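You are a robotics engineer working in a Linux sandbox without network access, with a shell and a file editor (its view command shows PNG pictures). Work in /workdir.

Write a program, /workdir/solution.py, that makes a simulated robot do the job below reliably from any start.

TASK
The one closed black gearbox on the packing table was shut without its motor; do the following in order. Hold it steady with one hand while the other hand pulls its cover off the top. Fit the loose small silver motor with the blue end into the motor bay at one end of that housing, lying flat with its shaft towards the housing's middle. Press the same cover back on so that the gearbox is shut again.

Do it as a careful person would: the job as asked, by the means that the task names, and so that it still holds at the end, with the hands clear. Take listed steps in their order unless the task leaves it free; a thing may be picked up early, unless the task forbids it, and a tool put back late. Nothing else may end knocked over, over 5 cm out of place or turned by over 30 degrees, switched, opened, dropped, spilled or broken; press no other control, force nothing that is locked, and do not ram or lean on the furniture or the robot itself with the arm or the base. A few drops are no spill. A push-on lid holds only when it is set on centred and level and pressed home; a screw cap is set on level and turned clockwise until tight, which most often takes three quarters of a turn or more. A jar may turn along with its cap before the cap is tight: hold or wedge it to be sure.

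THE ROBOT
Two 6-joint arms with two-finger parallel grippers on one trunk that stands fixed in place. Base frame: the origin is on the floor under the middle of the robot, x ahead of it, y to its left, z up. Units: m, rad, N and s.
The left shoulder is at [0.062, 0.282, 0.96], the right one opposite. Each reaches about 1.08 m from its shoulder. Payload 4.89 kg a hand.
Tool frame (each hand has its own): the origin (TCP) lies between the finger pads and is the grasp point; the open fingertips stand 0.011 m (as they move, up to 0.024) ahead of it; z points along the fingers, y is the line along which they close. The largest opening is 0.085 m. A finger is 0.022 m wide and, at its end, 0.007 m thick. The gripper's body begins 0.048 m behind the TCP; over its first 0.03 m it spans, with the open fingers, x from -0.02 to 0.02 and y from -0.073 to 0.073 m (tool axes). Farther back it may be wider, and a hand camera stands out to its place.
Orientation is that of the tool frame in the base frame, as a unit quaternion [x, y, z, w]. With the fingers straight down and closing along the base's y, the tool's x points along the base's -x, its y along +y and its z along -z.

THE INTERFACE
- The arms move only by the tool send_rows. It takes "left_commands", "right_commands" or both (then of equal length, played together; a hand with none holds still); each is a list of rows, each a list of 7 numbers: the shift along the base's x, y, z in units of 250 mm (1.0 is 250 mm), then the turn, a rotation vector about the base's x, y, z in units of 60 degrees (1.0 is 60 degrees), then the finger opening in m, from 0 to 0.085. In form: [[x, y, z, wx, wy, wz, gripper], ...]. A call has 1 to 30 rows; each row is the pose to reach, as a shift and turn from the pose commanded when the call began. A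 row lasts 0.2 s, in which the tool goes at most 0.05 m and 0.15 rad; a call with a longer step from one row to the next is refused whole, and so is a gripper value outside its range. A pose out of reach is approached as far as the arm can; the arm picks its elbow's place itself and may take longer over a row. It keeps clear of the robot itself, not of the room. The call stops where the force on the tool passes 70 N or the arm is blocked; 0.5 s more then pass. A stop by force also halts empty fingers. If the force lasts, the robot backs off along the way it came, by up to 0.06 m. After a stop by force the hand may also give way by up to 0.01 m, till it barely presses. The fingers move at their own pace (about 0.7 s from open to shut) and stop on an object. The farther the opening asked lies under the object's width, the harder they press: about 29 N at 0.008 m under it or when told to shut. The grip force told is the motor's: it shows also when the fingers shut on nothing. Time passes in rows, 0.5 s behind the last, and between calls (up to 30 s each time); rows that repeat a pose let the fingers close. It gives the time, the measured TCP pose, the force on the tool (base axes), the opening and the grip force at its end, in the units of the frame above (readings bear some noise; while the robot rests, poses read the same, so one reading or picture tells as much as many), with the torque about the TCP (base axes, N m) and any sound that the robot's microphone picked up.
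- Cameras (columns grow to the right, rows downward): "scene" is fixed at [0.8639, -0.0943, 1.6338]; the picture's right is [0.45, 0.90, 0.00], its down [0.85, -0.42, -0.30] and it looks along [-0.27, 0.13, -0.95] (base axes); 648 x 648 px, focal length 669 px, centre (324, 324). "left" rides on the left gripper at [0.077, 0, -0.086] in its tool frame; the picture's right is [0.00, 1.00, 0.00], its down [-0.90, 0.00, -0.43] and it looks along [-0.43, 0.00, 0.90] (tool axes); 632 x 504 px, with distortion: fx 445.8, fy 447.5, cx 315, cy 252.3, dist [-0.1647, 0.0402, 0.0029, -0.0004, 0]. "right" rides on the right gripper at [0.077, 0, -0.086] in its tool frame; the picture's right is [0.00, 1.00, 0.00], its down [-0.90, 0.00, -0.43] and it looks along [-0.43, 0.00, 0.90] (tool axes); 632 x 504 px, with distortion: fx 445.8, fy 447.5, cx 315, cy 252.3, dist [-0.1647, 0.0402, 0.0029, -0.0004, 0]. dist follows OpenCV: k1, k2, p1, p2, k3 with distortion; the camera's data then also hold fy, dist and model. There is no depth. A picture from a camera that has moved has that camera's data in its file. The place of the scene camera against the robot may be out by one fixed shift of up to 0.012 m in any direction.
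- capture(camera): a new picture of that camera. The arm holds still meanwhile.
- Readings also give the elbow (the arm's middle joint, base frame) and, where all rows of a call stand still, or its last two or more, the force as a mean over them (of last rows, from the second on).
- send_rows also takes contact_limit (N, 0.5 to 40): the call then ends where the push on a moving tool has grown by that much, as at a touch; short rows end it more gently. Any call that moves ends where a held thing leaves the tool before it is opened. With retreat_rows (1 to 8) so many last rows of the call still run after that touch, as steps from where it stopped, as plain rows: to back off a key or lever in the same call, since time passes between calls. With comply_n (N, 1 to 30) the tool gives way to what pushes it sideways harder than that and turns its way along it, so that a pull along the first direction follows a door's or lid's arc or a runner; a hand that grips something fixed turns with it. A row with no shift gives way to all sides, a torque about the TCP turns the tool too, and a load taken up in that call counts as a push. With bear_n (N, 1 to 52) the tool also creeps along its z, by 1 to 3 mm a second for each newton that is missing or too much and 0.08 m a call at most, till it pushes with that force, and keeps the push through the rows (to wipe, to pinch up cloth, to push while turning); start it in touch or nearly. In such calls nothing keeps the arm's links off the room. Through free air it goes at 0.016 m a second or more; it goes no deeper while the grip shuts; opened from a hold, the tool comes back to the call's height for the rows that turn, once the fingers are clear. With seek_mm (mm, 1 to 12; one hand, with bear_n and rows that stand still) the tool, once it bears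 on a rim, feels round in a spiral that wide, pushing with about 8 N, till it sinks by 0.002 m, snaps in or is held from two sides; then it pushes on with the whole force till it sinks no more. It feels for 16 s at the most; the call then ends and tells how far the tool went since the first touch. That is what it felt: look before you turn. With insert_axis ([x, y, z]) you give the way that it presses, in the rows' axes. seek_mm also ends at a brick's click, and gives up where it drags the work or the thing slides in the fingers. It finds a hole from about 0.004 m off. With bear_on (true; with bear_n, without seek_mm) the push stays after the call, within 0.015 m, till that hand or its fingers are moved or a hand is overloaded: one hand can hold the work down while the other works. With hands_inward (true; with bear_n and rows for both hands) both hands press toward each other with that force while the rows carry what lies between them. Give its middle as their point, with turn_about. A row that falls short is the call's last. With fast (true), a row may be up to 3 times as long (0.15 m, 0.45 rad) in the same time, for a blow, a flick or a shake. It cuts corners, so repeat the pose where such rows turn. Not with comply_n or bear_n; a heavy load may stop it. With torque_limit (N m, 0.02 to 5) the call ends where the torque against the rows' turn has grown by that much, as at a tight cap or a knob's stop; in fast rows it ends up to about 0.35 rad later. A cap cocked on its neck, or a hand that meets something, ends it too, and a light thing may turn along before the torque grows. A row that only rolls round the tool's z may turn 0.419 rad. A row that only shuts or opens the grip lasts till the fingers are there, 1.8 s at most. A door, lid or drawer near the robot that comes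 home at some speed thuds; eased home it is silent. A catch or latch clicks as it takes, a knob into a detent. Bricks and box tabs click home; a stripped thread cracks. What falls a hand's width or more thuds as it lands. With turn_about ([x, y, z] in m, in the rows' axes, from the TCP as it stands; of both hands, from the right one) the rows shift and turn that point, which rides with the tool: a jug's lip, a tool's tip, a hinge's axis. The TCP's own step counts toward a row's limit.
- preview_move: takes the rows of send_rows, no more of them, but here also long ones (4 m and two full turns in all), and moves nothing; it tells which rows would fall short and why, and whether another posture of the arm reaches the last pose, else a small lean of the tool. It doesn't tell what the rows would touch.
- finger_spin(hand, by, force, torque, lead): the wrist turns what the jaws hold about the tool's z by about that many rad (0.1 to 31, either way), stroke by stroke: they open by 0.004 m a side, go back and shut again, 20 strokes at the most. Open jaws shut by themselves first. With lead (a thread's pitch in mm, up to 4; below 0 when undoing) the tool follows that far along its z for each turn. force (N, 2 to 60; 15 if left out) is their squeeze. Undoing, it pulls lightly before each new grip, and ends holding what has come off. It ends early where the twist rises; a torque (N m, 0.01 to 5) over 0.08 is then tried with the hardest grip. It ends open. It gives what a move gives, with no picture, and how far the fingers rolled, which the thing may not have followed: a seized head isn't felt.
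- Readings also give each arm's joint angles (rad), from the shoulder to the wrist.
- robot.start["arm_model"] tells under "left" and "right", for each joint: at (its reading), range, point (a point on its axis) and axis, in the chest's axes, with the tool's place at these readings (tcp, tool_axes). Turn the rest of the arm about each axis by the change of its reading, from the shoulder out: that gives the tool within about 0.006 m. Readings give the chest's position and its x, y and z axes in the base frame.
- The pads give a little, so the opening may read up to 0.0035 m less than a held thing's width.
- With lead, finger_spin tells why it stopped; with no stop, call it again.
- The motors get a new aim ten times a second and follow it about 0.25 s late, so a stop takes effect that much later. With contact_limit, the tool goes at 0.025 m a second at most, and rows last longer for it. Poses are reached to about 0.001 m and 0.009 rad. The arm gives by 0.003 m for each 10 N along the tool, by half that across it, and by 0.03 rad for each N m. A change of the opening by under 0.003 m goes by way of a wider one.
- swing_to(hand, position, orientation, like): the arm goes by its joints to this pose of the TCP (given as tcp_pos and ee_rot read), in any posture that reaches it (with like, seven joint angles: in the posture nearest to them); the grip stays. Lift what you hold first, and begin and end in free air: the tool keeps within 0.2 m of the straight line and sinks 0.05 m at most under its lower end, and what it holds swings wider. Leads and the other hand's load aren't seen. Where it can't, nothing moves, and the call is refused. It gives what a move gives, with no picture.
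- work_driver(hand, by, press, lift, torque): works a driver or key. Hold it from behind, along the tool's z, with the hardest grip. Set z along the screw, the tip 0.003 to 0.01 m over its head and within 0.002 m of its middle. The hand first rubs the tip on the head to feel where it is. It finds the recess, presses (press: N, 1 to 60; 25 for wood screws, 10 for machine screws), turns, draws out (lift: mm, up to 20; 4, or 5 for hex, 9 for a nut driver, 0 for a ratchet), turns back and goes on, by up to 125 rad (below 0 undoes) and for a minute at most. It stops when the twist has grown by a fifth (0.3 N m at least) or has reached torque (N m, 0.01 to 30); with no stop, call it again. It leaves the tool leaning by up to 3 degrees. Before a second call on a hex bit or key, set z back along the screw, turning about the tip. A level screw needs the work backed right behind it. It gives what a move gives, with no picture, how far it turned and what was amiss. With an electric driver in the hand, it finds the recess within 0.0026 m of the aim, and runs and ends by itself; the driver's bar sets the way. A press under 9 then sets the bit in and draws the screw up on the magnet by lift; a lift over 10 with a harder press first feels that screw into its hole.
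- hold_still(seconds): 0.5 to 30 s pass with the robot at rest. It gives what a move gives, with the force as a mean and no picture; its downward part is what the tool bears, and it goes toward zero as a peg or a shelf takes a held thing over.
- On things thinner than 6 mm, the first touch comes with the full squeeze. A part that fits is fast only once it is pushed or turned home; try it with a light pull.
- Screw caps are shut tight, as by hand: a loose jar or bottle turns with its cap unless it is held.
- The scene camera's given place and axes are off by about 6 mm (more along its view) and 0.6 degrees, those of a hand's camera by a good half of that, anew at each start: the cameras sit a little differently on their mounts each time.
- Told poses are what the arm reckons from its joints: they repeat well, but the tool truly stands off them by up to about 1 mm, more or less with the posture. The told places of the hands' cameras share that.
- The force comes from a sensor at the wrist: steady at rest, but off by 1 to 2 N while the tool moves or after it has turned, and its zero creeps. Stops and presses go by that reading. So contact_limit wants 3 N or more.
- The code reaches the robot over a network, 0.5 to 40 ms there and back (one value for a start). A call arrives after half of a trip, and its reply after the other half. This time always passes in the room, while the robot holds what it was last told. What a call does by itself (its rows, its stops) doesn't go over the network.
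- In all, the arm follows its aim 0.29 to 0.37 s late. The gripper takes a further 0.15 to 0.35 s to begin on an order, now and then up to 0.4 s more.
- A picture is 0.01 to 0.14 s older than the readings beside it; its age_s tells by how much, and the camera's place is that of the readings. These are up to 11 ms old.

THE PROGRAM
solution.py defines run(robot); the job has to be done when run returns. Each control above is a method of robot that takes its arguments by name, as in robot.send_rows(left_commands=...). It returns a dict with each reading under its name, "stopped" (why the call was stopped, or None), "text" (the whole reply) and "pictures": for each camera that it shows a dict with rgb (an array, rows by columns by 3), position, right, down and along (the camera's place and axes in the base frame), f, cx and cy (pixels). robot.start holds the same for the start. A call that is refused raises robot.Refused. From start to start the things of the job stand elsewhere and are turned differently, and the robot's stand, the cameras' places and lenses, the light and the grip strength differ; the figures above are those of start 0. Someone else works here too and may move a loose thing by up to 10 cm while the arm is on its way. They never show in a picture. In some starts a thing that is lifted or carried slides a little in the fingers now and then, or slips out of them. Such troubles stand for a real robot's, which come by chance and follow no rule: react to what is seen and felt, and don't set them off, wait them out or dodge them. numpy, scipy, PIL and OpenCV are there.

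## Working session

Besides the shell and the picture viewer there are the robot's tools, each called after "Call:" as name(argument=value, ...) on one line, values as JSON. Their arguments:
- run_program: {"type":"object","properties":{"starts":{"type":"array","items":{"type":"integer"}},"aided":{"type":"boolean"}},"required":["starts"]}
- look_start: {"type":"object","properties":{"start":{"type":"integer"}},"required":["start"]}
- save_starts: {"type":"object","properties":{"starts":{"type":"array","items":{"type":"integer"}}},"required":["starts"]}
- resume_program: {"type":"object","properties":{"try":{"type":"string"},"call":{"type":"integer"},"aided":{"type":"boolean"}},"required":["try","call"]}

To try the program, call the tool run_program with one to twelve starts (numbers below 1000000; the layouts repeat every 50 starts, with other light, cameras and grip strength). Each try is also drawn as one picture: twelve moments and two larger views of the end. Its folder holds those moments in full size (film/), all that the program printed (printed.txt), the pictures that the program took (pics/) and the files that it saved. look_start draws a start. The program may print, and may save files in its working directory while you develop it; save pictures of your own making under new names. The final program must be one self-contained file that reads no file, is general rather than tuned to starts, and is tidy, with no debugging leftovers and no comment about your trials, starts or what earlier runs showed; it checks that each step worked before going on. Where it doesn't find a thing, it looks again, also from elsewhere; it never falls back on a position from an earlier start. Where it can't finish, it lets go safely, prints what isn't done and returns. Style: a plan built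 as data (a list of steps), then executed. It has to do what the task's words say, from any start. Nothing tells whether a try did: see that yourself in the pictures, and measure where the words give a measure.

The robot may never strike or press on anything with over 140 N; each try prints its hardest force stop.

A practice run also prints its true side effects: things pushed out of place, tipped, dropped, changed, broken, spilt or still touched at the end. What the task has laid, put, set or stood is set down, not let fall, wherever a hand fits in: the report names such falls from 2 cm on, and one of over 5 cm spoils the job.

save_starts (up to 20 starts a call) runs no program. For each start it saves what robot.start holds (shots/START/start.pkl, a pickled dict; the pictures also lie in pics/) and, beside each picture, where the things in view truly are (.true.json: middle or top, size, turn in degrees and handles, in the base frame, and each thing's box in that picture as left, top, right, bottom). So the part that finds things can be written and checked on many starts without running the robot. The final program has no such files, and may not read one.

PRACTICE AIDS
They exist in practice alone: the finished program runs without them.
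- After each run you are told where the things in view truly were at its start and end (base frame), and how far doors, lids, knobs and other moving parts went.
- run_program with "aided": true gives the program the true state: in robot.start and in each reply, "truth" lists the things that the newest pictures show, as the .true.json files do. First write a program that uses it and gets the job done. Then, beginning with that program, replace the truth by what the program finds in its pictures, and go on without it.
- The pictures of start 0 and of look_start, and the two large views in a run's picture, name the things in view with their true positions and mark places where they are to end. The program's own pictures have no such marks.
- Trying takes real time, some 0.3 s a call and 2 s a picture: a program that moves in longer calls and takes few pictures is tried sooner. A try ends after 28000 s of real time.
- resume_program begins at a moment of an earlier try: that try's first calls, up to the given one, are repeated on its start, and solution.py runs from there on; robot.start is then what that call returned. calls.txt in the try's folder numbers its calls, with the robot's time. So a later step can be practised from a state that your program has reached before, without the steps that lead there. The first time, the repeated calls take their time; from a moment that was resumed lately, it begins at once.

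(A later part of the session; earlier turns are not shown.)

```bash
cd /workdir && cat build.sh && wc -l src/*.py && cat src/p1_head.py src/p2_vision.py
```

```text
#!/bin/bash
# build.sh [final]
cd /workdir
if [ "$1" = final ]; then cat src/p[1-4]_*.py | grep -v 'if DEBUG' > solution.py; else cat src/p[1-4]_*.py src/dbg.py > solution.py; fi
python3 -c "import ast;ast.parse(open('solution.py').read())" && wc -l solution.py
   27 src/dbg.py
  107 src/p1_head.py
  243 src/p2_vision.py
  271 src/p3_arm.py
  538 src/p4_job.py
 1186 total
"""Open the closed gearbox, fit the loose motor, and press the cover back on.

The two halves of the gearbox are flush and only a centimetre high, so fingers
coming from above cannot hold one half without the other. The right hand
therefore lets the narrow end stand out over the table's side edge, where the
left hand holds the housing like a vise. The right hand does the work and at
last puts the gearbox back where it stood.
"""
from collections import namedtuple
from itertools import islice

import cv2
import numpy as np
from scipy.ndimage import gaussian_filter1d, map_coordinates
from scipy.spatial.transform import Rotation

MM = 0.001
UP = np.array([0.0, 0.0, 1.0])


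class Trouble(Exception):
    """A step did not go as planned."""


# ---------------------------------------------------------------- geometry

def unit(vector):
    return vector / np.linalg.norm(vector)


def heading(angle):
    return np.array([np.cos(angle), np.sin(angle), 0.0])


def wrap(angle):
    return (angle + np.pi) % (2 * np.pi) - np.pi


def turn(rotation_vector):
    return Rotation.from_rotvec(rotation_vector).as_matrix()


def turn_between(start, end):
    return Rotation.from_matrix(end @ start.T).as_rotvec()


def frame(z, y):
    return np.column_stack([np.cross(y, z), y, z])


def aim(yaw, tilt=0.0):
    """Tool axes: fingers down, leaning by tilt towards yaw, where the camera looks."""
    ahead = heading(yaw)
    return frame(ahead * np.sin(tilt) - UP * np.cos(tilt), np.cross(UP, ahead))


class Place(namedtuple("Place", "point yaw")):
    """Where a part lies: the middle of its underside, and the way that it points."""

    def at(self, along=0.0, across=0.0, up=0.0):
        return self.carry(np.array([along, across, up]))

    def carry(self, points):
        return self.point + points @ turn(UP * self.yaw).T

    def local(self, points):
        return (points - self.point) @ turn(UP * self.yaw)

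    def shifted(self, along=0.0, across=0.0, up=0.0):
        return Place(self.at(along, across, up), self.yaw)

    def distance(self, other):
        return np.linalg.norm((self.point - other.point)[:2])


# ---------------------------------------------------------------- the parts

def block(xs, ys, zs):
    return np.array([(x, y, z) for x in xs for y in ys for z in zs], float) * MM


def barrel(xs, radius, middle, flat):
    """A lying cylinder, cut flat at the given distance above and below its axis."""
    angles = np.linspace(0, 2 * np.pi, 36, endpoint=False)
    return np.array([(x, radius * np.cos(a), middle + np.clip(radius * np.sin(a), -flat, flat))
                     for x in xs for a in angles]) * MM


def shell(height):
    """The gearbox's outline: a wide part with the motor bay, then a narrow part."""
    return [block((-57, 20), (-13, 13), (0, height)), block((20, 57), (-10, 10), (0, height))]


class Part:
    """A part's shape as convex pieces. Its x runs from the wide or blue end to the other."""

    def __init__(self, name, pieces, height):
        self.name, self.pieces, self.height = name, pieces, height


GEARBOX = Part("gearbox", shell(21), 21 * MM)
HOUSING = Part("housing", shell(11), 11 * MM)
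COVER = Part("cover", shell(10), 10 * MM)
MOTOR = Part("motor", [barrel((-12.4, 12.4), 9.8, 7.5, 7.7), barrel((12, 19.5), 3.3, 7.5, 3.3)],
             15 * MM)
BLUE_END = barrel((-12.4, -6.5), 9.5, 7.5, 7.5)
CAN = barrel((-6.5, 12.4), 9.5, 7.5, 7.5)


# ---------------------------------------------------------------- vision

def tip_reach(opening):
    """How far the fingertips stand ahead of the tool's origin."""
    return np.interp(opening, [0.0, 0.03, 0.045, 0.06, 0.075, 0.085],
                     [0.0237, 0.0237, 0.0223, 0.0195, 0.015, 0.011])


def finger_pads(opening):
    gap, tip = opening / 2 / MM, tip_reach(opening) / MM
    return [block((-11, 11), (side * gap, side * (gap + 7)), (tip - 37, tip)) for side in (-1, 1)]


def finger_shapes(opening):
    """Generous outlines of both fingers with their links, in the tool frame."""
    gap, tip = opening / 2 / MM, tip_reach(opening) / MM
    shapes = []
    for side in (-1, 1):
        shapes.append(block((-12, 12), (side * (gap - 1), side * (gap + 16)), (tip - 40, tip + 1)))
        shapes.append(block((-20, 20), (side * (gap + 3), side * (gap + 50)), (-60, tip - 30)))
    return shapes


class View:
    """A picture, its camera, and how much each pixel looks like bare table or like blue."""

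    def __init__(self, picture, hand=None):
        self.position = np.array(picture["position"], float)
        axes = np.column_stack([picture["right"], picture["down"], picture["along"]])
        self.axes = Rotation.from_matrix(axes).as_matrix()
        self.focal = np.array([picture["f"], picture.get("fy", picture["f"])])
        self.centre = np.array([picture["cx"], picture["cy"]])
        self.distortion = picture.get("dist", (0, 0, 0, 0, 0))
        self.rgb = np.asarray(picture["rgb"])
        smooth = cv2.GaussianBlur(self.rgb.astype(np.float32), (0, 0), 0.7) + 4
        red, green, blue = cv2.split(smooth)
        warmth = np.log(red / blue)
        lit = red > 0.5 * np.percentile(red, 90)
        wood = lit & (warmth > np.percentile(warmth[lit], 92) - 0.15)
        tone = red - 0.62 * np.exp(np.median(warmth[wood])) * blue
        self.wood = np.clip(tone / np.median(tone[wood]), -0.2, 1.5).astype(np.float32)
        self.tint = np.clip(1 + (warmth - np.median(warmth[wood])) / 0.35, 0, 1.2)
        self.blue = np.clip((np.log(blue / np.maximum(red, green)) - 0.2) / 0.3, 0, 1)
        self.seen = np.ones(red.shape, np.float32)
        if hand is not None:
            self.position += hand.axes @ hand.camera_shift
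            for shape in finger_shapes(hand.opening):
                self.hide(hand.point + shape @ hand.axes.T)

    def project(self, points):
        local = (points - self.position) @ self.axes
        x, y = np.moveaxis(local[..., :2] / np.maximum(local[..., 2:], 1e-3), -1, 0)
        k1, k2, p1, p2, k3 = self.distortion
        r = np.minimum(x * x + y * y, 2.0)
        radial = 1 + r * (k1 + r * (k2 + r * k3))
        bent = np.stack([x * radial + 2 * p1 * x * y + p2 * (r + 2 * x * x),
                         y * radial + 2 * p2 * x * y + p1 * (r + 2 * y * y)], -1)
        return bent * self.focal + self.centre

    def hull(self, points):
        return cv2.convexHull(self.project(points).astype(np.float32))

    def hide(self, points):
        cv2.fillConvexPoly(self.seen, np.round(self.hull(points)).astype(np.int32), 0)

    def keep_to(self, table):
        """Hide all but the table's top, the one background that the parts stand out from."""
        rows, columns = np.indices(self.seen.shape, np.float32)
        matrix = np.array([[self.focal[0], 0, self.centre[0]], [0, self.focal[1], self.centre[1]], [0, 0, 1]])
        rays = cv2.undistortPoints(np.dstack([columns, rows]).reshape(-1, 1, 2), matrix,
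                                   np.array(self.distortion, float))
        rays = np.dstack([rays.reshape(*rows.shape, 2), np.ones(rows.shape)]) @ self.axes.T
        lengths = (table.corner.point[2] - self.position[2]) / np.minimum(rays[..., 2:], -1e-3)
        self.seen *= table.holds(self.position + rays * lengths, 2 * MM)
        return self

    @staticmethod
    def read(image, pixels):
        return map_coordinates(image, [pixels[..., 1], pixels[..., 0]], order=1)

    def flatten(self, image, points):
        """The image's values at a grid of points in the room."""
        return cv2.remap(image, self.project(points).astype(np.float32), None, cv2.INTER_LINEAR)

    def cue(self, part):
        """Silver stands out from the table by its tint alone, black also by its darkness."""
        return self.tint if part is MOTOR else self.wood

    def outline(self, pieces):
        """Points on the silhouette of convex pieces, with outward normals in the picture."""
        hulls = [self.hull(piece) for piece in pieces]
        points, normals = [], []
        for piece in pieces:
            pixels = self.project(piece).astype(np.float32)
            ring = cv2.convexHull(pixels, returnPoints=False)[:, 0]
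            lengths = np.linalg.norm(pixels[np.roll(ring, -1)] - pixels[ring], axis=1)
            ends = np.cumsum(lengths)
            for mark in np.arange(0.5, ends[-1], 2.0):
                edge = np.searchsorted(ends, mark)
                a, b = ring[edge], ring[(edge + 1) % len(ring)]
                point = piece[b] + (piece[a] - piece[b]) * (ends[edge] - mark) / lengths[edge]
                dx, dy = (pixels[b] - pixels[a]) / lengths[edge]
                points.append(point)
                normals.append((dy, -dx))
        points, normals = np.array(points), np.array(normals)
        probes = self.project(points) + 2.5 * normals
        keep = [all(cv2.pointPolygonTest(hull, tuple(probe), False) < 0 for hull in hulls)
                for probe in probes]
        return points[keep], normals[keep]

    def edges(self, image, pixels, normals, reach):
        """Along each normal, the offset and strength of the best step from part to table."""
        steps = np.arange(-reach - 2, reach + 2.01, 0.5)
        lines = pixels[:, None] + normals[:, None] * steps[:, None]
        slope = gaussian_filter1d(self.read(image, lines), 1.6, order=1, mode="nearest")
        best = 4 + np.argmax((slope * np.exp(-0.5 * (steps / reach) ** 2))[:, 4:-4], axis=1)
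        before, peak, after = (slope[np.arange(len(best)), best + k] for k in (-1, 0, 1))
        fine = np.clip((before - after) / np.minimum(2 * (before - 2 * peak + after), -1e-6), -1, 1)
        visible = self.read(self.seen, lines).min(axis=1) > 0.99
        return steps[best] + 0.5 * fine, np.clip(peak / 0.05, 0, 1) ** 2, visible

    def fit(self, image, pieces, placed, start, spread, reaches, usable=None):
        """Move the pieces until their silhouette lies on the picture's edges.

        placed(points, values) puts model points into the room. Returns the values, the
        share of the visible silhouette that lies on an edge, and the share that is visible.
        """
        values, spread = np.array(start, float), np.array(spread, float)
        for reach in reaches:
            origin = placed(np.zeros(3), values)
            axes = placed(np.eye(3), values) - origin
            points, normals = self.outline([placed(piece, values) for piece in pieces])
            points = (points - origin) @ axes.T
            if usable is not None:
                points, normals = points[usable(points)], normals[usable(points)]
            pixels = self.project(placed(points, values))
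            offsets, strength, visible = self.edges(image, pixels, normals, reach)
            moves = [self.project(placed(points, values + nudge)) - pixels
                     for nudge in np.diag(spread) * 1e-3]
            slopes = np.column_stack([(move * normals).sum(1) * 1e3 for move in moves])
            change = np.zeros(len(values))
            for _ in range(4):
                misfit = offsets - slopes @ change
                weights = strength * visible / (1 + (misfit / (0.4 * reach)) ** 2)
                normal = slopes.T * weights
                change = np.linalg.solve(normal @ slopes + np.eye(len(values)), normal @ offsets)
            values += change * spread
        on_edge = (np.abs(misfit) < 1.5) & (strength > 0.3) & visible
        return values, on_edge.sum() / max(visible.sum(), 1), visible.mean()

    def fit_part(self, part, guess, usable=None, doubt=2 * MM):
        """Refine the place of a part that lies flat at the guess's height."""
        def placed(points, values):
            return Place(np.array([values[0], values[1], guess.point[2]]), values[2]).carry(points)

        scale = self.focal[0] / np.linalg.norm(guess.point - self.position)
        wide = max(2.5, doubt * scale)
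        (x, y, yaw), match, share = self.fit(
            self.cue(part), part.pieces, placed, [*guess.point[:2], guess.yaw], [0.01, 0.01, 0.3],
            [wide, wide, max(2.5, wide / 2), 2.5, 2.5], usable)
        return Place(np.array([x, y, guess.point[2]]), yaw), match, share

    def matches(self, part, middle, radius, cell, allowed):
        """Places near middle where the part's shape fits a top view of the table, best first."""
        size = int((part.pieces[1][:, 0].max() + 0.02 + 2 * part.height) / cell)
        span = np.arange(-size - int(radius / cell), size + int(radius / cell) + 1) * cell
        grid = middle + np.stack([*np.meshgrid(span, span), np.zeros((len(span),) * 2)], -1)
        seen = self.flatten(self.seen, grid)
        bare = (np.clip(2 * self.flatten(self.cue(part), grid) - 0.5, 0, 1) - 0.5) * seen
        blue = self.flatten(self.blue, grid) * seen
        eye = self.position - middle

        def stencil(pieces, yaw):
            image = np.zeros((2 * size + 1,) * 2, np.uint8)
            for piece in pieces:
                rays = piece @ turn(UP * yaw).T - eye
                corners = ((eye - rays * eye[2] / rays[:, 2:])[:, :2] / cell + size) * 16
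                cv2.fillConvexPoly(image, cv2.convexHull(corners.astype(np.int32)), 1, shift=4)
            return image

        def mean(image, mask):
            return cv2.filter2D(image, -1, (mask / max(np.abs(mask).sum(), 1)).astype(np.float32))

        best, best_yaw = np.full(bare.shape, -9.0), np.zeros(bare.shape)
        for yaw in np.radians(np.arange(0, 360, 7.5)):
            inside = stencil(part.pieces, yaw)
            gap = cv2.distanceTransform(1 - inside, cv2.DIST_L2, 5) * cell
            around = (gap > cell) & (gap < 0.004 + 2 * cell)
            score = 2 * mean(bare, around - inside.astype(float))
            if part is MOTOR:
                end = stencil([BLUE_END], yaw)
                if heading(yaw) @ eye > 0:
                    end &= 1 - stencil([CAN], yaw)
                score += 0.5 * (mean(blue, end) - mean(blue, inside - end))
            best_yaw[score > best] = yaw
            best = np.maximum(best, score)
        best[~allowed(grid) | (np.linalg.norm(grid - middle, axis=-1) > radius)] = -9
        while best.max() > 0.3:
            row, column = np.unravel_index(np.argmax(best), best.shape)
            yield Place(grid[row, column], best_yaw[row, column]), best[row, column]
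            cv2.circle(best, (int(column), int(row)), int(0.03 / cell), -9, -1)

    def shows_blue(self, place):
        middle = BLUE_END.mean(axis=0)
        pixels = self.project(place.carry(0.85 * BLUE_END + 0.15 * middle))
        return self.read(self.blue, pixels).mean() > 0.1

    def find(self, part, middle, radius, allowed):
        """The part's place, or None if nothing in the picture fits it well."""
        for rough, _ in islice(self.matches(part, middle, radius, 2.5 * MM, allowed), 3):
            for guess, likeness in self.matches(part, rough.point, 0.012, 1.0 * MM, allowed):
                if part is MOTOR:
                    place, match, share = self.fit_part(part, guess)
                    good = likeness > 0.8 and self.shows_blue(place)
                else:
                    fits = [self.fit_part(part, Place(guess.point, guess.yaw + flip), doubt=4 * MM)
                            for flip in (0.0, np.pi)]
                    place, match, share = max(fits, key=lambda fit: fit[1])
                    good = match > 0.7
                if DEBUG: print('   cand', part.name, place.point.round(4), round(np.degrees(place.yaw), 1), 'like %.2f %.2f match %.2f share %.2f' % (_, likeness, match, share), good)
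                if good and share > 0.45:
                    return place
        return None

    def camera_error(self, hand):
        """How far the camera sits off its nominal mount, from where the finger pads appear."""
        gap, tip = hand.opening / 2, tip_reach(hand.opening)

        def placed(points, shift):
            return hand.point + (points - shift) @ hand.axes.T

        def usable(points):
            x, y, z = points.T
            inner = np.abs(y) < gap + 0.2 * MM
            at_tip = z > tip - 0.2 * MM
            return np.where(at_tip, np.where(inner, np.abs(x) < 7 * MM, np.abs(y) < gap + 5 * MM),
                            inner & (np.abs(z - tip + 14 * MM) < 10 * MM))

        shift, match, _ = self.fit(self.wood, finger_pads(hand.opening), placed, np.zeros(3),
                                   [0.01] * 3, [40, 25, 12, 6, 3, 3], usable)
        return shift, match
```

```bash
cd /workdir && cat src/p3_arm.py src/dbg.py
```

```text
# ---------------------------------------------------------------- arms

SHOULDERS = {"left": np.array([0.06, 0.42, 0.96]), "right": np.array([0.06, -0.42, 0.96])}
UPPER_ARM, FOREARM, WRIST_OFFSET, WRIST_LINK, HAND_LENGTH = 0.425, 0.3922, 0.1333, 0.0997, 0.242
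JOINTS_LOW = np.array([-2.9, -1.6, 0.12, -1.1, -2.9, -2.98])
JOINTS_HIGH = np.array([2.9, 1.9, 2.85, 4.7, 2.9, 2.98])
CAMERA_BEHIND = 0.077


def joint_angles(side, point, axes, flip=1):
    """The six joint angles for a tool pose with the elbow up, or None if out of reach."""
    mirror = np.array([1.0, 1.0 if side == "left" else -1.0, 1.0])
    x, z = axes[:, 0] * mirror, axes[:, 2] * mirror
    wrist = (point - SHOULDERS[side]) * mirror - HAND_LENGTH * z
    pan = np.arctan2(-wrist[1], wrist[0]) - np.arcsin(min(1, WRIST_OFFSET / np.hypot(*wrist[:2])))
    outward = heading(-pan)
    normal = np.cross(UP, outward)
    link = flip * unit(np.cross(z, normal))
    reach, rise = (wrist - WRIST_LINK * link) @ np.column_stack([outward, UP])
    cosine = (reach ** 2 + rise ** 2 - UPPER_ARM ** 2 - FOREARM ** 2) / (2 * UPPER_ARM * FOREARM)
    if abs(cosine) > 1:
        return None
    elbow = np.arccos(cosine)
    lift = np.arctan2(reach, rise) - np.arctan2(FOREARM * np.sin(elbow), UPPER_ARM + FOREARM * cosine)
    pitch = wrap(lift + elbow - np.arctan2(-link[2], link @ outward) - 1.8) + 1.8
    angles = np.array([pan, lift, elbow, pitch, flip * np.arccos(np.clip(-z @ normal, -1, 1)),
                       np.arctan2(x @ np.cross(z, link), -x @ link)])
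    return angles if np.all((angles > JOINTS_LOW) & (angles < JOINTS_HIGH)) else None


def hand_spheres(opening):
    """Spheres (x, y, z, radius) in the tool frame that enclose the hand and its camera."""
    gap, tip = opening / 2 / MM, tip_reach(opening) / MM
    spheres = [(0, 0, z, 42) for z in (-85, -110, -135, -160)] + [(0, 0, z, 62) for z in (-205, -245)]
    for side in (-1, 1):
        spheres += [(x, side * (gap + 3.5), tip - 5, 5.5) for x in (-7, 0, 7)]
        spheres += [(0, side * (gap + 5), tip - 18, 12), (0, side * (gap + 10), tip - 42, 18),
                    (0, side * (gap / 2 + 36), -58, 19), (80, side * 12, -100, 24)]
    return np.array(spheres) * MM


class Pose(namedtuple("Pose", "point yaw tilt")):
    """A pose of the working hand, whose fingers always close along a level line."""

    @property
    def axes(self):
        return aim(self.yaw, self.tilt)

    @property
    def joints(self):
        return joint_angles("right", self.point, self.axes)

    def moved(self, shift):
        return self._replace(point=self.point + shift)

    def backed(self, distance):
        return self.moved(-distance * self.axes[:, 2])

    def line_to(self, goal):
        """Poses on the way to the goal, turning the way round that the wrist can."""
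        short = wrap(goal.yaw - self.yaw)
        for swing in (short, short - np.sign(short) * 2 * np.pi):
            shift, lean = goal.point - self.point, goal.tilt - self.tilt
            count = int(max(np.linalg.norm(shift) / 0.03, np.hypot(swing, lean) / 0.12)) + 1
            poses = [Pose(self.point + t * shift, self.yaw + t * swing, self.tilt + t * lean)
                     for t in np.arange(1, count + 1) / count]
            joints = [pose.joints for pose in poses]
            if all(q is not None for q in joints) and np.all(np.abs(np.diff(joints, axis=0)) < 0.8):
                return poses
        return None


class Grip(namedtuple("Grip", "twist tilt along tips contact opening")):
    """How a part is held: the hand's twist and tilt against it, the place along it, the
    heights of the fingertips and of the contact over its underside, and the opening before."""

    def pose(self, place):
        yaw, slope, rise = place.yaw + self.twist, np.tan(self.tilt), self.contact - self.tips
        far = min(rise / max(slope, 1e-6), 0.022 / np.cos(self.tilt) - rise * slope)
        corner = place.at(self.along, up=self.tips) - heading(yaw) * (far - rise * slope) / 2
        return Pose(corner - aim(yaw, self.tilt) @ (0.011, 0, tip_reach(0)), yaw, self.tilt)


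class Hand:
    """One arm: its readings, the pose that it was last told, and its moves."""

    def __init__(self, robot, side, readings):
        self.robot, self.side, self.readings = robot, side, readings
        self.camera_shift = np.zeros(3)
        self.told = (self.point, self.axes)
        self.grip = min(self.opening, 0.085)

    @property
    def point(self):
        return np.array(self.readings[self.side + "_tcp_pos"])

    @property
    def axes(self):
        return Rotation.from_quat(self.readings[self.side + "_ee_rot"]).as_matrix()

    @property
    def opening(self):
        return self.readings[self.side + "_gripper_width"]

    @property
    def force(self):
        return np.array(self.readings[self.side + "_ft_force"])

    @property
    def pose(self):
        point, axes = self.told
        yaw = np.arctan2(-axes[0, 1], axes[1, 1])
        return Pose(point, yaw, np.arctan2(axes[:, 2] @ heading(yaw), -axes[2, 2]))

    def follow(self, path, **limits):
        """Go through (point, axes) pairs. Returns whether the arm stopped on the way."""
        for first in range(0, len(path), 30):
            chunk = path[first:first + 30]
            rows = [[*((point - self.told[0]) / 0.25),
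                     *(turn_between(self.told[1], axes) / (np.pi / 3)), self.grip]
                    for point, axes in chunk]
            reply = self.robot.send_rows(**{self.side + "_commands": rows}, **limits)
            self.readings.update(reply)
            if DEBUG: dbg_reply(self, reply)
            if reply["stopped"]:
                self.told = (self.point, self.axes)
                return True
            self.told = chunk[-1]
        return False

    def move(self, point, axes=None, step=0.03, rest=1, **limits):
        """Go straight to a pose. Returns whether the arm stopped on the way."""
        start, start_axes = self.told
        twist = np.zeros(3) if axes is None else turn_between(start_axes, axes)
        count = int(max(np.linalg.norm(point - start) / step, np.linalg.norm(twist) / 0.12)) + 1
        path = [(start + t * (point - start), turn(t * twist) @ start_axes)
                for t in np.arange(1, count + 1) / count]
        return self.follow(path + path[-1:] * rest, **limits)

    def shift(self, vector, **options):
        return self.move(self.told[0] + vector, **options)

    def go(self, point, axes=None, step=0.03):
        """Go straight through free air."""
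        if self.move(point, axes, step) or np.linalg.norm(self.point - point) > 0.008:
            raise Trouble(f"the {self.side} hand was stopped on its way")

    def settle(self, point, axes):
        """Go to a pose through free air, and correct what the servos leave over."""
        self.go(point, axes, step=0.015)
        for _ in range(3):
            if np.linalg.norm(self.point - point) < 0.5 * MM:
                break
            self.told = (self.point, self.axes)
            self.move(point, axes, rest=2)

    def feel(self, vector):
        """Creep along the vector. Returns whether something was touched."""
        return self.shift(vector, step=1.0 * MM, rest=0, contact_limit=4)

        """Open or shut the fingers and wait for them. Returns the opening reached."""
        self.grip = opening
        for _ in range(4):
            before = self.opening
            self.follow([self.told] * 3)
            if abs(self.opening - opening) < 1.5 * MM:
                break
            if self.readings[self.side + "_grasp_force"] > 15 and self.opening <= before + MM:
                break
        return self.opening

    def swing(self, point, axes, angles):
        """Go by the joints to a pose, in the posture nearest to the given angles."""
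        reply = self.robot.swing_to(hand=self.side, position=list(point),
                                    orientation=list(Rotation.from_matrix(axes).as_quat()),
                                    like=list(np.insert(angles, 2, 0.0)))
        self.readings.update(reply)
        self.told = (self.point, self.axes)
        if reply["stopped"] or np.linalg.norm(self.point - point) > 0.01:
            raise Trouble(f"the {self.side} arm could not change its posture")

    def picture(self):
        reply = self.robot.capture(camera=self.side)
        self.readings.update(reply)
        if DEBUG: dbg_picture(self, reply)
        return reply["pictures"][self.side]

    def look(self):
        return View(self.picture(), self)


# ---------------------------------------------------------------- the table

class Table:
    """The table's front left corner, and a map of where its top is bare.

    The corner's x runs from the front edge to the back, its y out over the left edge.
    """

    CELL = 0.003
    ORIGIN = np.array([0.0, -0.9])
    USUAL_HEIGHT = 0.76
    TALLEST = 0.33

    def __init__(self, view):
        x, y = np.meshgrid(np.arange(0, 1.5, self.CELL), np.arange(0, 1.8, self.CELL))
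        self.grid = np.stack([x + self.ORIGIN[0], y + self.ORIGIN[1],
                              np.full(x.shape, self.USUAL_HEIGHT)], -1)
        self.bare = np.zeros(x.shape, bool)
        self.corner = self.find_corner(view)
        self.add(view)

    def surface(self, view):
        """Where the view shows bare table, and where it shows something else."""
        seen = view.flatten(view.seen, self.grid) > 0.99
        wood = (view.flatten(view.wood, self.grid) > 0.4) & (view.flatten(view.tint, self.grid) > 0.4)
        return seen & wood, seen & ~wood

    def find_corner(self, view):
        bare, other = self.surface(view)
        bare = cv2.morphologyEx(bare.astype(np.uint8), cv2.MORPH_OPEN, np.ones((5, 5), np.uint8))
        count, labels, stats, _ = cv2.connectedComponentsWithStats(bare)
        if count < 2:
            raise Trouble("the table is not in view")
        top = labels == 1 + np.argmax(stats[1:, cv2.CC_STAT_AREA])
        rim = self.grid[top & (cv2.dilate(other.astype(np.uint8), np.ones((3, 3), np.uint8)) > 0)]

        def edges(yaw):
            depth, across, _ = (rim @ turn(UP * yaw)).T
            front, side = depth < np.percentile(depth, 1) + 0.005, across > np.percentile(across, 99) - 0.005
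            return front.sum(), side.sum(), np.median(depth[front]), np.median(across[side])

        yaw = max(np.radians(np.arange(-10, 80, 0.25)), key=lambda angle: sum(edges(angle)[:2]))
        on_front, on_side, depth, across = edges(yaw)
        if min(on_front, on_side) * self.CELL < 0.15:
            raise Trouble("the table's front and left edges are not both in view")
        return Place(turn(UP * yaw) @ (depth, across, self.USUAL_HEIGHT), yaw)

    def add(self, view):
        """Enter a view into the map. Whatever is large and not seen to be bare may be tall."""
        self.bare |= self.surface(view)[0]
        taken = (~self.bare & self.holds(self.grid, 0.025)).astype(np.uint8)
        patch = (self.grid[:31, :31] - self.grid[15, 15]) @ turn(UP * self.corner.yaw)
        square = (np.abs(patch).max(axis=-1) < 0.03).astype(np.uint8)
        tall = cv2.morphologyEx(taken, cv2.MORPH_OPEN, square)
        self.distances = cv2.distanceTransform(1 - tall, cv2.DIST_L2, 5) * self.CELL

    def holds(self, points, margin=0.0):
        local = self.corner.local(points)
        return (local[..., 0] > margin) & (local[..., 1] < -margin)

    def room(self, points):
        """The level distance from each point to the nearest tall thing."""
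        return View.read(self.distances, (points[..., :2] - self.ORIGIN) / self.CELL)

    def clearance(self, centres, radii):
        above = centres[:, 2] - self.corner.point[2] - self.TALLEST
        return np.min(np.hypot(self.room(centres), np.maximum(above, 0)) - radii)

    def bare_spot(self, near):
        """The middle of a hand's breadth of bare table close to the given point."""
        free = cv2.distanceTransform(self.bare.astype(np.uint8), cv2.DIST_L2, 5) * self.CELL
        worth = 4 * np.minimum(free, 0.085) - np.linalg.norm(self.grid - near, axis=-1)
        return self.grid[np.unravel_index(np.argmax(worth), worth.shape)].copy()

    def set_height(self, height):
        self.grid[..., 2] = height
        self.corner = self.corner.shifted(up=height - self.corner.point[2])


DEBUG = True
np.set_printoptions(precision=4, suppress=True, linewidth=200)
COUNT = [0]
def dbg_reply(hand, reply):
    for l in reply['text'].split('\n'):
        if not l.startswith(('time', 'left_', 'right_', 'chest', 'left joints', 'right joints')): print('   >>', reply['time'], hand.side, l.replace('the force on the tool changed by as much as was asked; the commanded pose now lies on the row', 'CONTACT')[:45 if 'was asked' in l else 220], hand.point, hand.opening)
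def dbg_picture(hand, reply):
    import pickle
    COUNT[0] += 1
    pickle.dump({'pic': reply['pictures'][hand.side], 'shift': hand.camera_shift, 'side': hand.side, 'read': {k: v for k, v in hand.readings.items() if k not in ('pictures', 'arm_model')}}, open('p%02d.pkl' % COUNT[0], 'wb'))
    print('   picture', COUNT[0], hand.readings['time'])
def dbg_place(job, part, place):
    name = {'gearbox': 'closed gearbox', 'housing': 'closed gearbox', 'cover': 'gearbox cover', 'motor': 'toy motor'}[part.name]
    out = ''
    for t in job.right.readings.get('truth') or []:
        if t['name'] == name:
            true = Place(np.array(t['centre']), np.radians(t['yaw'])).shifted(-0.0043 if part is MOTOR else 0)
            out = 'err %s %.1f tilt %s z %.3f' % ((true.local(place.point)[:2] * 1000).round(1), np.degrees(wrap(place.yaw - true.yaw)), t['tilt'], t['centre'][2])
    print('   place', part.name, place.point, round(np.degrees(place.yaw), 1), out)

import builtins
LOG = open('log.txt', 'w')
def print(*a):
    builtins.print(*a, file=LOG, flush=True)
    if not str(a[0]).startswith(('  ', '==')): builtins.print(*a)
```

```bash
cd /workdir && cat src/p4_job.py | head -330
```

```text
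# ---------------------------------------------------------------- the job

ATTEMPTS = 6
HOVER = 0.05             # the hand waits and looks this far back from a grip
CARRY_HEIGHT = 0.02
OVERHANG_START = 0.020   # along the gearbox: from here on it stands out over the edge
VISE_TIPS = 0.025        # along the gearbox: how far the holding fingers reach
VISE_TOP = 0.0085        # their upper edge stays under the seam between housing and cover
SEAT = (-0.0418, 0.0, 0.0024)   # the fitted motor's place in the housing

GEARBOX_GRIPS = [Grip(twist, tilt, -0.01, 0.003, 0.012, 0.05)
                 for twist in (0, np.pi) for tilt in np.radians([0, 8, 16, 24, 32])]
FETCH_GRIPS = [Grip(twist, tilt, 0.003 * abs(np.sin(twist)), 0.002, 0.0075,
                    0.038 + 0.016 * abs(np.sin(twist)))
               for twist in np.radians(np.arange(-180, 180, 10))
               for tilt in np.radians([0, 10, 20, 30, 35, 40])]
FITTING_GRIP = Grip(0, 0, 0.002, 0.0055, 0.0075, 0.04)
PULLING_GRIP = Grip(0, 0, 0.038, 0.0125, 0.017, 0.045)
COVER_GRIP = Grip(0, 0, 0.0, 0.0015, 0.006, 0.047)


class Job:
    """What is known of the table and the parts, and the ways of handling them."""

    def __init__(self, robot):
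        readings = dict(robot.start)
        self.robot = robot
        self.left, self.right = Hand(robot, "left", readings), Hand(robot, "right", readings)
        self.table = self.site = self.home = None
        self.places = {}     # where each part that lies on the table was last seen
        self.held = None     # the part in the right hand, and the grip on it
        self.clamped = False

    # ---- keeping clear of things

    def clearance(self, pose, opening, ignore=None):
        """The gap between the right hand, with what it holds, and everything else."""
        spheres = hand_spheres(opening)
        centres, radii = pose.point + spheres[:, :3] @ pose.axes.T, spheres[:, 3]
        gaps = [self.table.clearance(centres, radii)]
        if self.held and self.held[0] is not MOTOR:
            corners = self.held_place(pose).carry(np.vstack(self.held[0].pieces))
            gaps.append(self.table.room(corners).min())
        for part, place in self.places.items():
            if part is not ignore:
                corners = np.vstack(part.pieces)
                local = place.local(centres)
                nearest = np.clip(local, corners.min(axis=0), corners.max(axis=0))
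                gaps.append(np.min(np.linalg.norm(local - nearest, axis=1) - radii))
        if self.clamped:
            vise = hand_spheres(0.02)
            others = self.left.point + vise[:, :3] @ self.left.axes.T
            gaps.append(np.min(np.linalg.norm(centres[:, None] - others, axis=2)
                               - radii[:, None] - vise[:, 3]))
        return min(gaps)

    def route(self, start, goal, opening):
        """Poses from start to goal, if need be by way of the table's free front strip."""
        def in_front(pose):
            depth = self.table.corner.local(pose.point)[0]
            return pose.moved(-heading(self.table.corner.yaw) * max(depth - 0.1, 0.0))

        ends = min(self.clearance(start, opening), self.clearance(goal, opening))
        best, best_gap = None, min(ends - MM, 0.002)
        for vias in ([], [in_front(start)], [in_front(goal)], [in_front(start), in_front(goal)]):
            legs = [a.line_to(b) for a, b in zip([start] + vias, vias + [goal])]
            if None not in legs:
                poses = sum(legs, [])
                gap = min(self.clearance(pose, opening) for pose in poses)
                if gap > min(ends - MM, 0.02):
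                    return poses
                if gap > best_gap:
                    best, best_gap = poses, gap
        return best

    def travel(self, goal):
        """Take the right hand to a pose, and stop there."""
        poses = self.route(self.right.pose, goal, self.right.grip)
        if poses is None:
            raise Trouble("there is no free way for the right hand")
        stopped = self.right.follow([(pose.point, pose.axes) for pose in poses + poses[-1:]])
        if stopped or np.linalg.norm(self.right.point - goal.point) > 0.008:
            raise Trouble("the right hand was stopped on its way")

    def within_reach(self, pose):
        """The pose, drawn towards the shoulder until the arm reaches it easily."""
        inward = unit((SHOULDERS["right"] - pose.point) * (1, 1, 0))
        for pull in np.arange(0, 0.3, 0.01):
            joints = pose.moved(inward * pull).joints
            if joints is not None and joints[2] > 0.35:
                return pose.moved(inward * pull)
        raise Trouble("a viewpoint is out of reach")

    # ---- finding the parts

    def spot(self, view, part, middle, radius):
        """Find a part in a view, on the open table and apart from the other parts."""
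        def allowed(points):
            mask = self.table.holds(points) & (self.table.room(points) > 0)
            mask &= np.linalg.norm((points - SHOULDERS["right"])[..., :2], axis=-1) < 1.12
            if HOUSING in self.places and part is COVER:
                mask &= np.abs(self.places[HOUSING].local(points)[..., :2] / (0.1, 0.02)).max(axis=-1) > 1
            return mask

        return view.keep_to(self.table).find(part, middle, radius, allowed)

    def overviews(self):
        """Views of the whole table, from one place after another."""
        corner = self.table.corner
        self.right.set_grip(0.085)
        for depth, across in ((0.02, -0.2), (0.02, -0.45), (0.02, -0.68), (0.1, -0.55), (0.1, -0.1)):
            self.travel(self.within_reach(Pose(corner.at(depth, across, 0.3), corner.yaw, 0.15)))
            yield self.right.look(), corner.at(0.2, across)

    def search(self, part):
        for view, middle in self.overviews():
            place = self.spot(view, part, middle, 0.35)
            if place is not None:
                return place
        raise Trouble(f"the {part.name} is nowhere to be seen")

    def look_for(self, part):
        """See where a part lies: from here if it is near its last place, else from elsewhere."""
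        last = self.places.pop(part, None)
        place = None
        if last is not None:
            place = self.spot(self.right.look(), part, last.point, 0.13)
        self.places[part] = place or self.search(part)
        if DEBUG: dbg_place(self, part, self.places[part])
        return self.places[part]

    def measure(self, part):
        """The exact place of a gearbox half, seen from straight above its wide end."""
        for _ in range(3):
            guess = self.places[part]
            wide_end = part.pieces[0][:, 0].min()
            self.travel(Pose(guess.at(wide_end + CAMERA_BEHIND, 0, 0.065), guess.yaw, 0))
            view = self.right.look().keep_to(self.table)
            place, match, _ = view.fit_part(part, guess, lambda points: points[:, 0] < 0.01, 4 * MM)
            if DEBUG: print('   measure', part.name, round(match, 2)); dbg_place(self, part, place)
            if match < 0.7:
                break
            self.places[part] = place
            if place.distance(guess) < 2.5 * MM:
                return place
        raise Trouble(f"the {part.name} is not where it was")

    # ---- picking and placing

    def held_place(self, pose):
        """Where the held part is when the hand is at this pose."""
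        grip = self.held[1]
        upright = Place(np.zeros(3), pose.yaw - grip.twist)
        return Place(pose.point - grip.pose(upright).point, upright.yaw)

    def plan_grip(self, part, grips, targets):
        """The easiest grip that can take the part from its place to one of the targets."""
        def strain(pose, opening):
            joints = [pose.joints, pose.backed(HOVER).joints, pose.moved(UP * CARRY_HEIGHT).joints]
            gap = min(self.clearance(at, opening, part) for at in (pose, pose.backed(HOVER)))
            if gap < 3 * MM or any(q is None for q in joints):
                return np.inf
            return 1.5 * max(0, 0.5 - joints[0][2]) + 40 * max(0, 0.015 - gap)

        def cost(grip):
            skew = abs(wrap(4 * grip.twist)) / 4
            awkward = grip.tilt + 2 * skew + 0.6 * abs(np.sin(grip.twist)) + 0.02 * abs(grip.twist)
            return awkward + strain(grip.pose(self.places[part]), grip.opening)

        for effort, grip in sorted((cost(grip), grip) for grip in grips):
            if effort == np.inf:
                break
            start = grip.pose(self.places[part]).moved(UP * 2 * CARRY_HEIGHT)
            for target in targets:
                goal = grip.pose(target)
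                if strain(goal, grip.opening) < 0.5 and self.route(
                        start, goal.moved(UP * 2 * CARRY_HEIGHT), grip.opening):
                    return grip, target
        return None

    def approach(self, part, grips, targets):
        """Hover over a part and look, until it is seen lying still under the hand.

        Returns a grip and a target, or None if no grip will do where the part lies.
        """
        for _ in range(ATTEMPTS):
            if part not in self.places:
                self.look_for(part)
            expected, plan = self.places[part], self.plan_grip(part, grips, targets)
            if plan is None:
                return None
            self.right.set_grip(plan[0].opening)
            self.travel(plan[0].pose(expected).backed(HOVER))
            hovering = self.right.point
            seen = self.look_for(part)
            if (seen.distance(expected) < 0.01 and abs(wrap(seen.yaw - expected.yaw)) < 0.2
                    and np.linalg.norm(self.right.point - hovering) < MM):
                return self.plan_grip(part, [plan[0]], targets) or self.plan_grip(part, grips, targets)
        raise Trouble(f"the {part.name} is not seen at one place twice")

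    def grasp(self, part, grip, place, width=None):
        """Go down on a part and shut the fingers on it."""
        pose = grip.pose(place)
        self.right.set_grip(grip.opening)
        self.travel(pose.backed(HOVER * 0.7))
        if self.right.move(pose.point, pose.axes, step=0.005, contact_limit=8):
            raise Trouble(f"the fingers touched something beside the {part.name}")
        self.right.settle(pose.point, pose.axes)
        opening = self.right.set_grip(0.0)
        if DEBUG: print('   grasp', part.name, np.round(grip, 3), opening, 'err', (self.right.point - pose.point).round(4))
        if opening < 0.012 or (width is not None and abs(opening - width) > 3 * MM):
            raise Trouble(f"the fingers did not close on the {part.name} as they should")
        self.held, self.held_width = (part, grip), opening
        self.places.pop(part, None)

    def check_hold(self):
        if abs(self.right.opening - self.held_width) > 6 * MM:
            raise Trouble(f"the {self.held[0].name} slipped out of the fingers")

    def carry(self, target, height=CARRY_HEIGHT):
        """Take the held part to a point above the target."""
        goal = self.held[1].pose(target).moved(UP * height)
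        self.right.go(self.right.told[0] + UP * (goal.point - self.right.told[0])[2], step=0.01)
        self.check_hold()
        self.travel(goal)
        self.check_hold()

    def set_down(self):
        """Lower the held part until the table bears it, let go, and draw back."""
        part, grip = self.held
        place = self.held_place(self.right.pose)
        height = place.point[2] - self.table.corner.point[2]
        if not self.right.shift(-UP * (height - 2 * MM), step=0.004, rest=0, contact_limit=5):
            self.right.feel(-UP * 5 * MM)
        self.places[part] = place.shifted(up=-height)
        self.release(grip.opening)

    def release(self, opening):
        self.held = None
        self.right.set_grip(opening)
        pose = self.right.pose
        height = pose.point[2] - self.table.corner.point[2]
        self.right.go(pose.backed(np.clip(0.085 - height, 0.0, HOVER)).point, step=0.015)

    def recover(self):
        """After a mishap: put down what is still held, and get the open hand up and clear."""
        if self.held and self.right.set_grip(0.0) > 0.012:
            self.set_down()
            return
        if self.held:
            place = self.held_place(self.right.pose)
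            self.places[self.held[0]] = place.shifted(up=self.table.corner.point[2] - place.point[2])
        self.release(max(self.right.grip, 0.04))

    def relocate(self, part, grips, targets, tolerance):
        """Move a part across the table, and see that it lies at the target."""
        plan = self.approach(part, grips, targets)
        if plan is None:
            raise Trouble(f"the {part.name} cannot be gripped where it lies")
        grip, target = plan
        place = self.places[part]
        self.grasp(part, grip, place, None if part is MOTOR else 0.026)
        if part is GEARBOX and self.home is None:
            self.home = place
        self.carry(target)
        self.right.settle(grip.pose(target).point + UP * CARRY_HEIGHT, grip.pose(target).axes)
        self.set_down()
        place = self.look_for(part)
        if place.distance(target) > tolerance or (
                part is not MOTOR and abs(wrap(place.yaw - target.yaw)) > 10 * tolerance):
            raise Trouble(f"the {part.name} did not come to lie where it should")

    def stage_motor(self):
        """Lay the motor on a free spot near the work site, where it is easy to grip."""
        spots = [self.site.at(along, across) for along in (-0.19, -0.23, -0.27, -0.31, -0.35)
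                 for across in (0.02, 0.06, -0.02)]
        others = [place for part, place in self.places.items() if part is not MOTOR]
        free = [spot for spot in spots
                if all(np.abs(place.local(spot)[:2] / (0.11, 0.08)).max() > 1 for place in others)]
        twists = np.radians([0, -30, 30, -60, -90, 60, -120, -150, 90, 180, 120, 150])
        self.relocate(MOTOR, FETCH_GRIPS,
                      [Place(spot, self.site.yaw + twist) for spot in free[:3] for twist in twists], 0.04)

    # ---- the holding hand

    def vise_pose(self, place, back=0.0, up=0.0):
        """The left hand lies level and points at the housing's narrow end, its camera on top."""
        edge = -self.table.corner.local(place.point)[1]
        tips = max(VISE_TIPS, edge + 4 * MM)
        ahead = heading(place.yaw)
        return (place.at(tips + tip_reach(0) + back, 0, VISE_TOP - 0.011 + up),
                frame(-ahead, np.cross(UP, ahead)))

    def unclamp(self):
        self.left.set_grip(0.045)
        self.clamped = False
        self.left.go(self.left.told[0] - 0.05 * self.left.told[1][:, 2], step=0.01)


def find_table(job):
    """See the table's corner with the left hand's camera, then take that hand aside."""
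    for hand in (job.right, job.left):
        hand.go(np.append(hand.point[:2], 1.15))
    for lookout in ((0.52, 0.22, 1.15), (0.44, 0.28, 1.22), (0.58, 0.14, 1.2)):
        job.left.go(np.array(lookout), aim(0.0))
        try:
            job.table = Table(job.left.look())
        except Trouble as trouble:
            print("Looking again:", trouble)
            continue
        job.left.go(job.table.corner.at(0.2, 0.15, 0.35))
        return
    raise Trouble("the table's corner was not found")


def gauge_table(job):
    """Find the right camera's true mount, feel the table's height, and sight its left edge."""
    table, hand = job.table, job.right
    yaw = table.corner.yaw + np.pi / 2
    spot = table.bare_spot(table.corner.at(0.13, -0.14))
    hand.set_grip(0.085)
    job.travel(job.within_reach(Pose(spot + UP * 0.2, yaw, 0)))
    job.travel(Pose(spot + UP * 0.05, yaw, 0))
    shift, match = View(hand.picture()).camera_error(hand)
    if DEBUG: print('   camera', shift * 1000, match)
    if match < 0.6 or np.linalg.norm(shift) > 0.02:
        raise Trouble("the fingers are not seen clearly against the table")
    hand.camera_shift = shift
```

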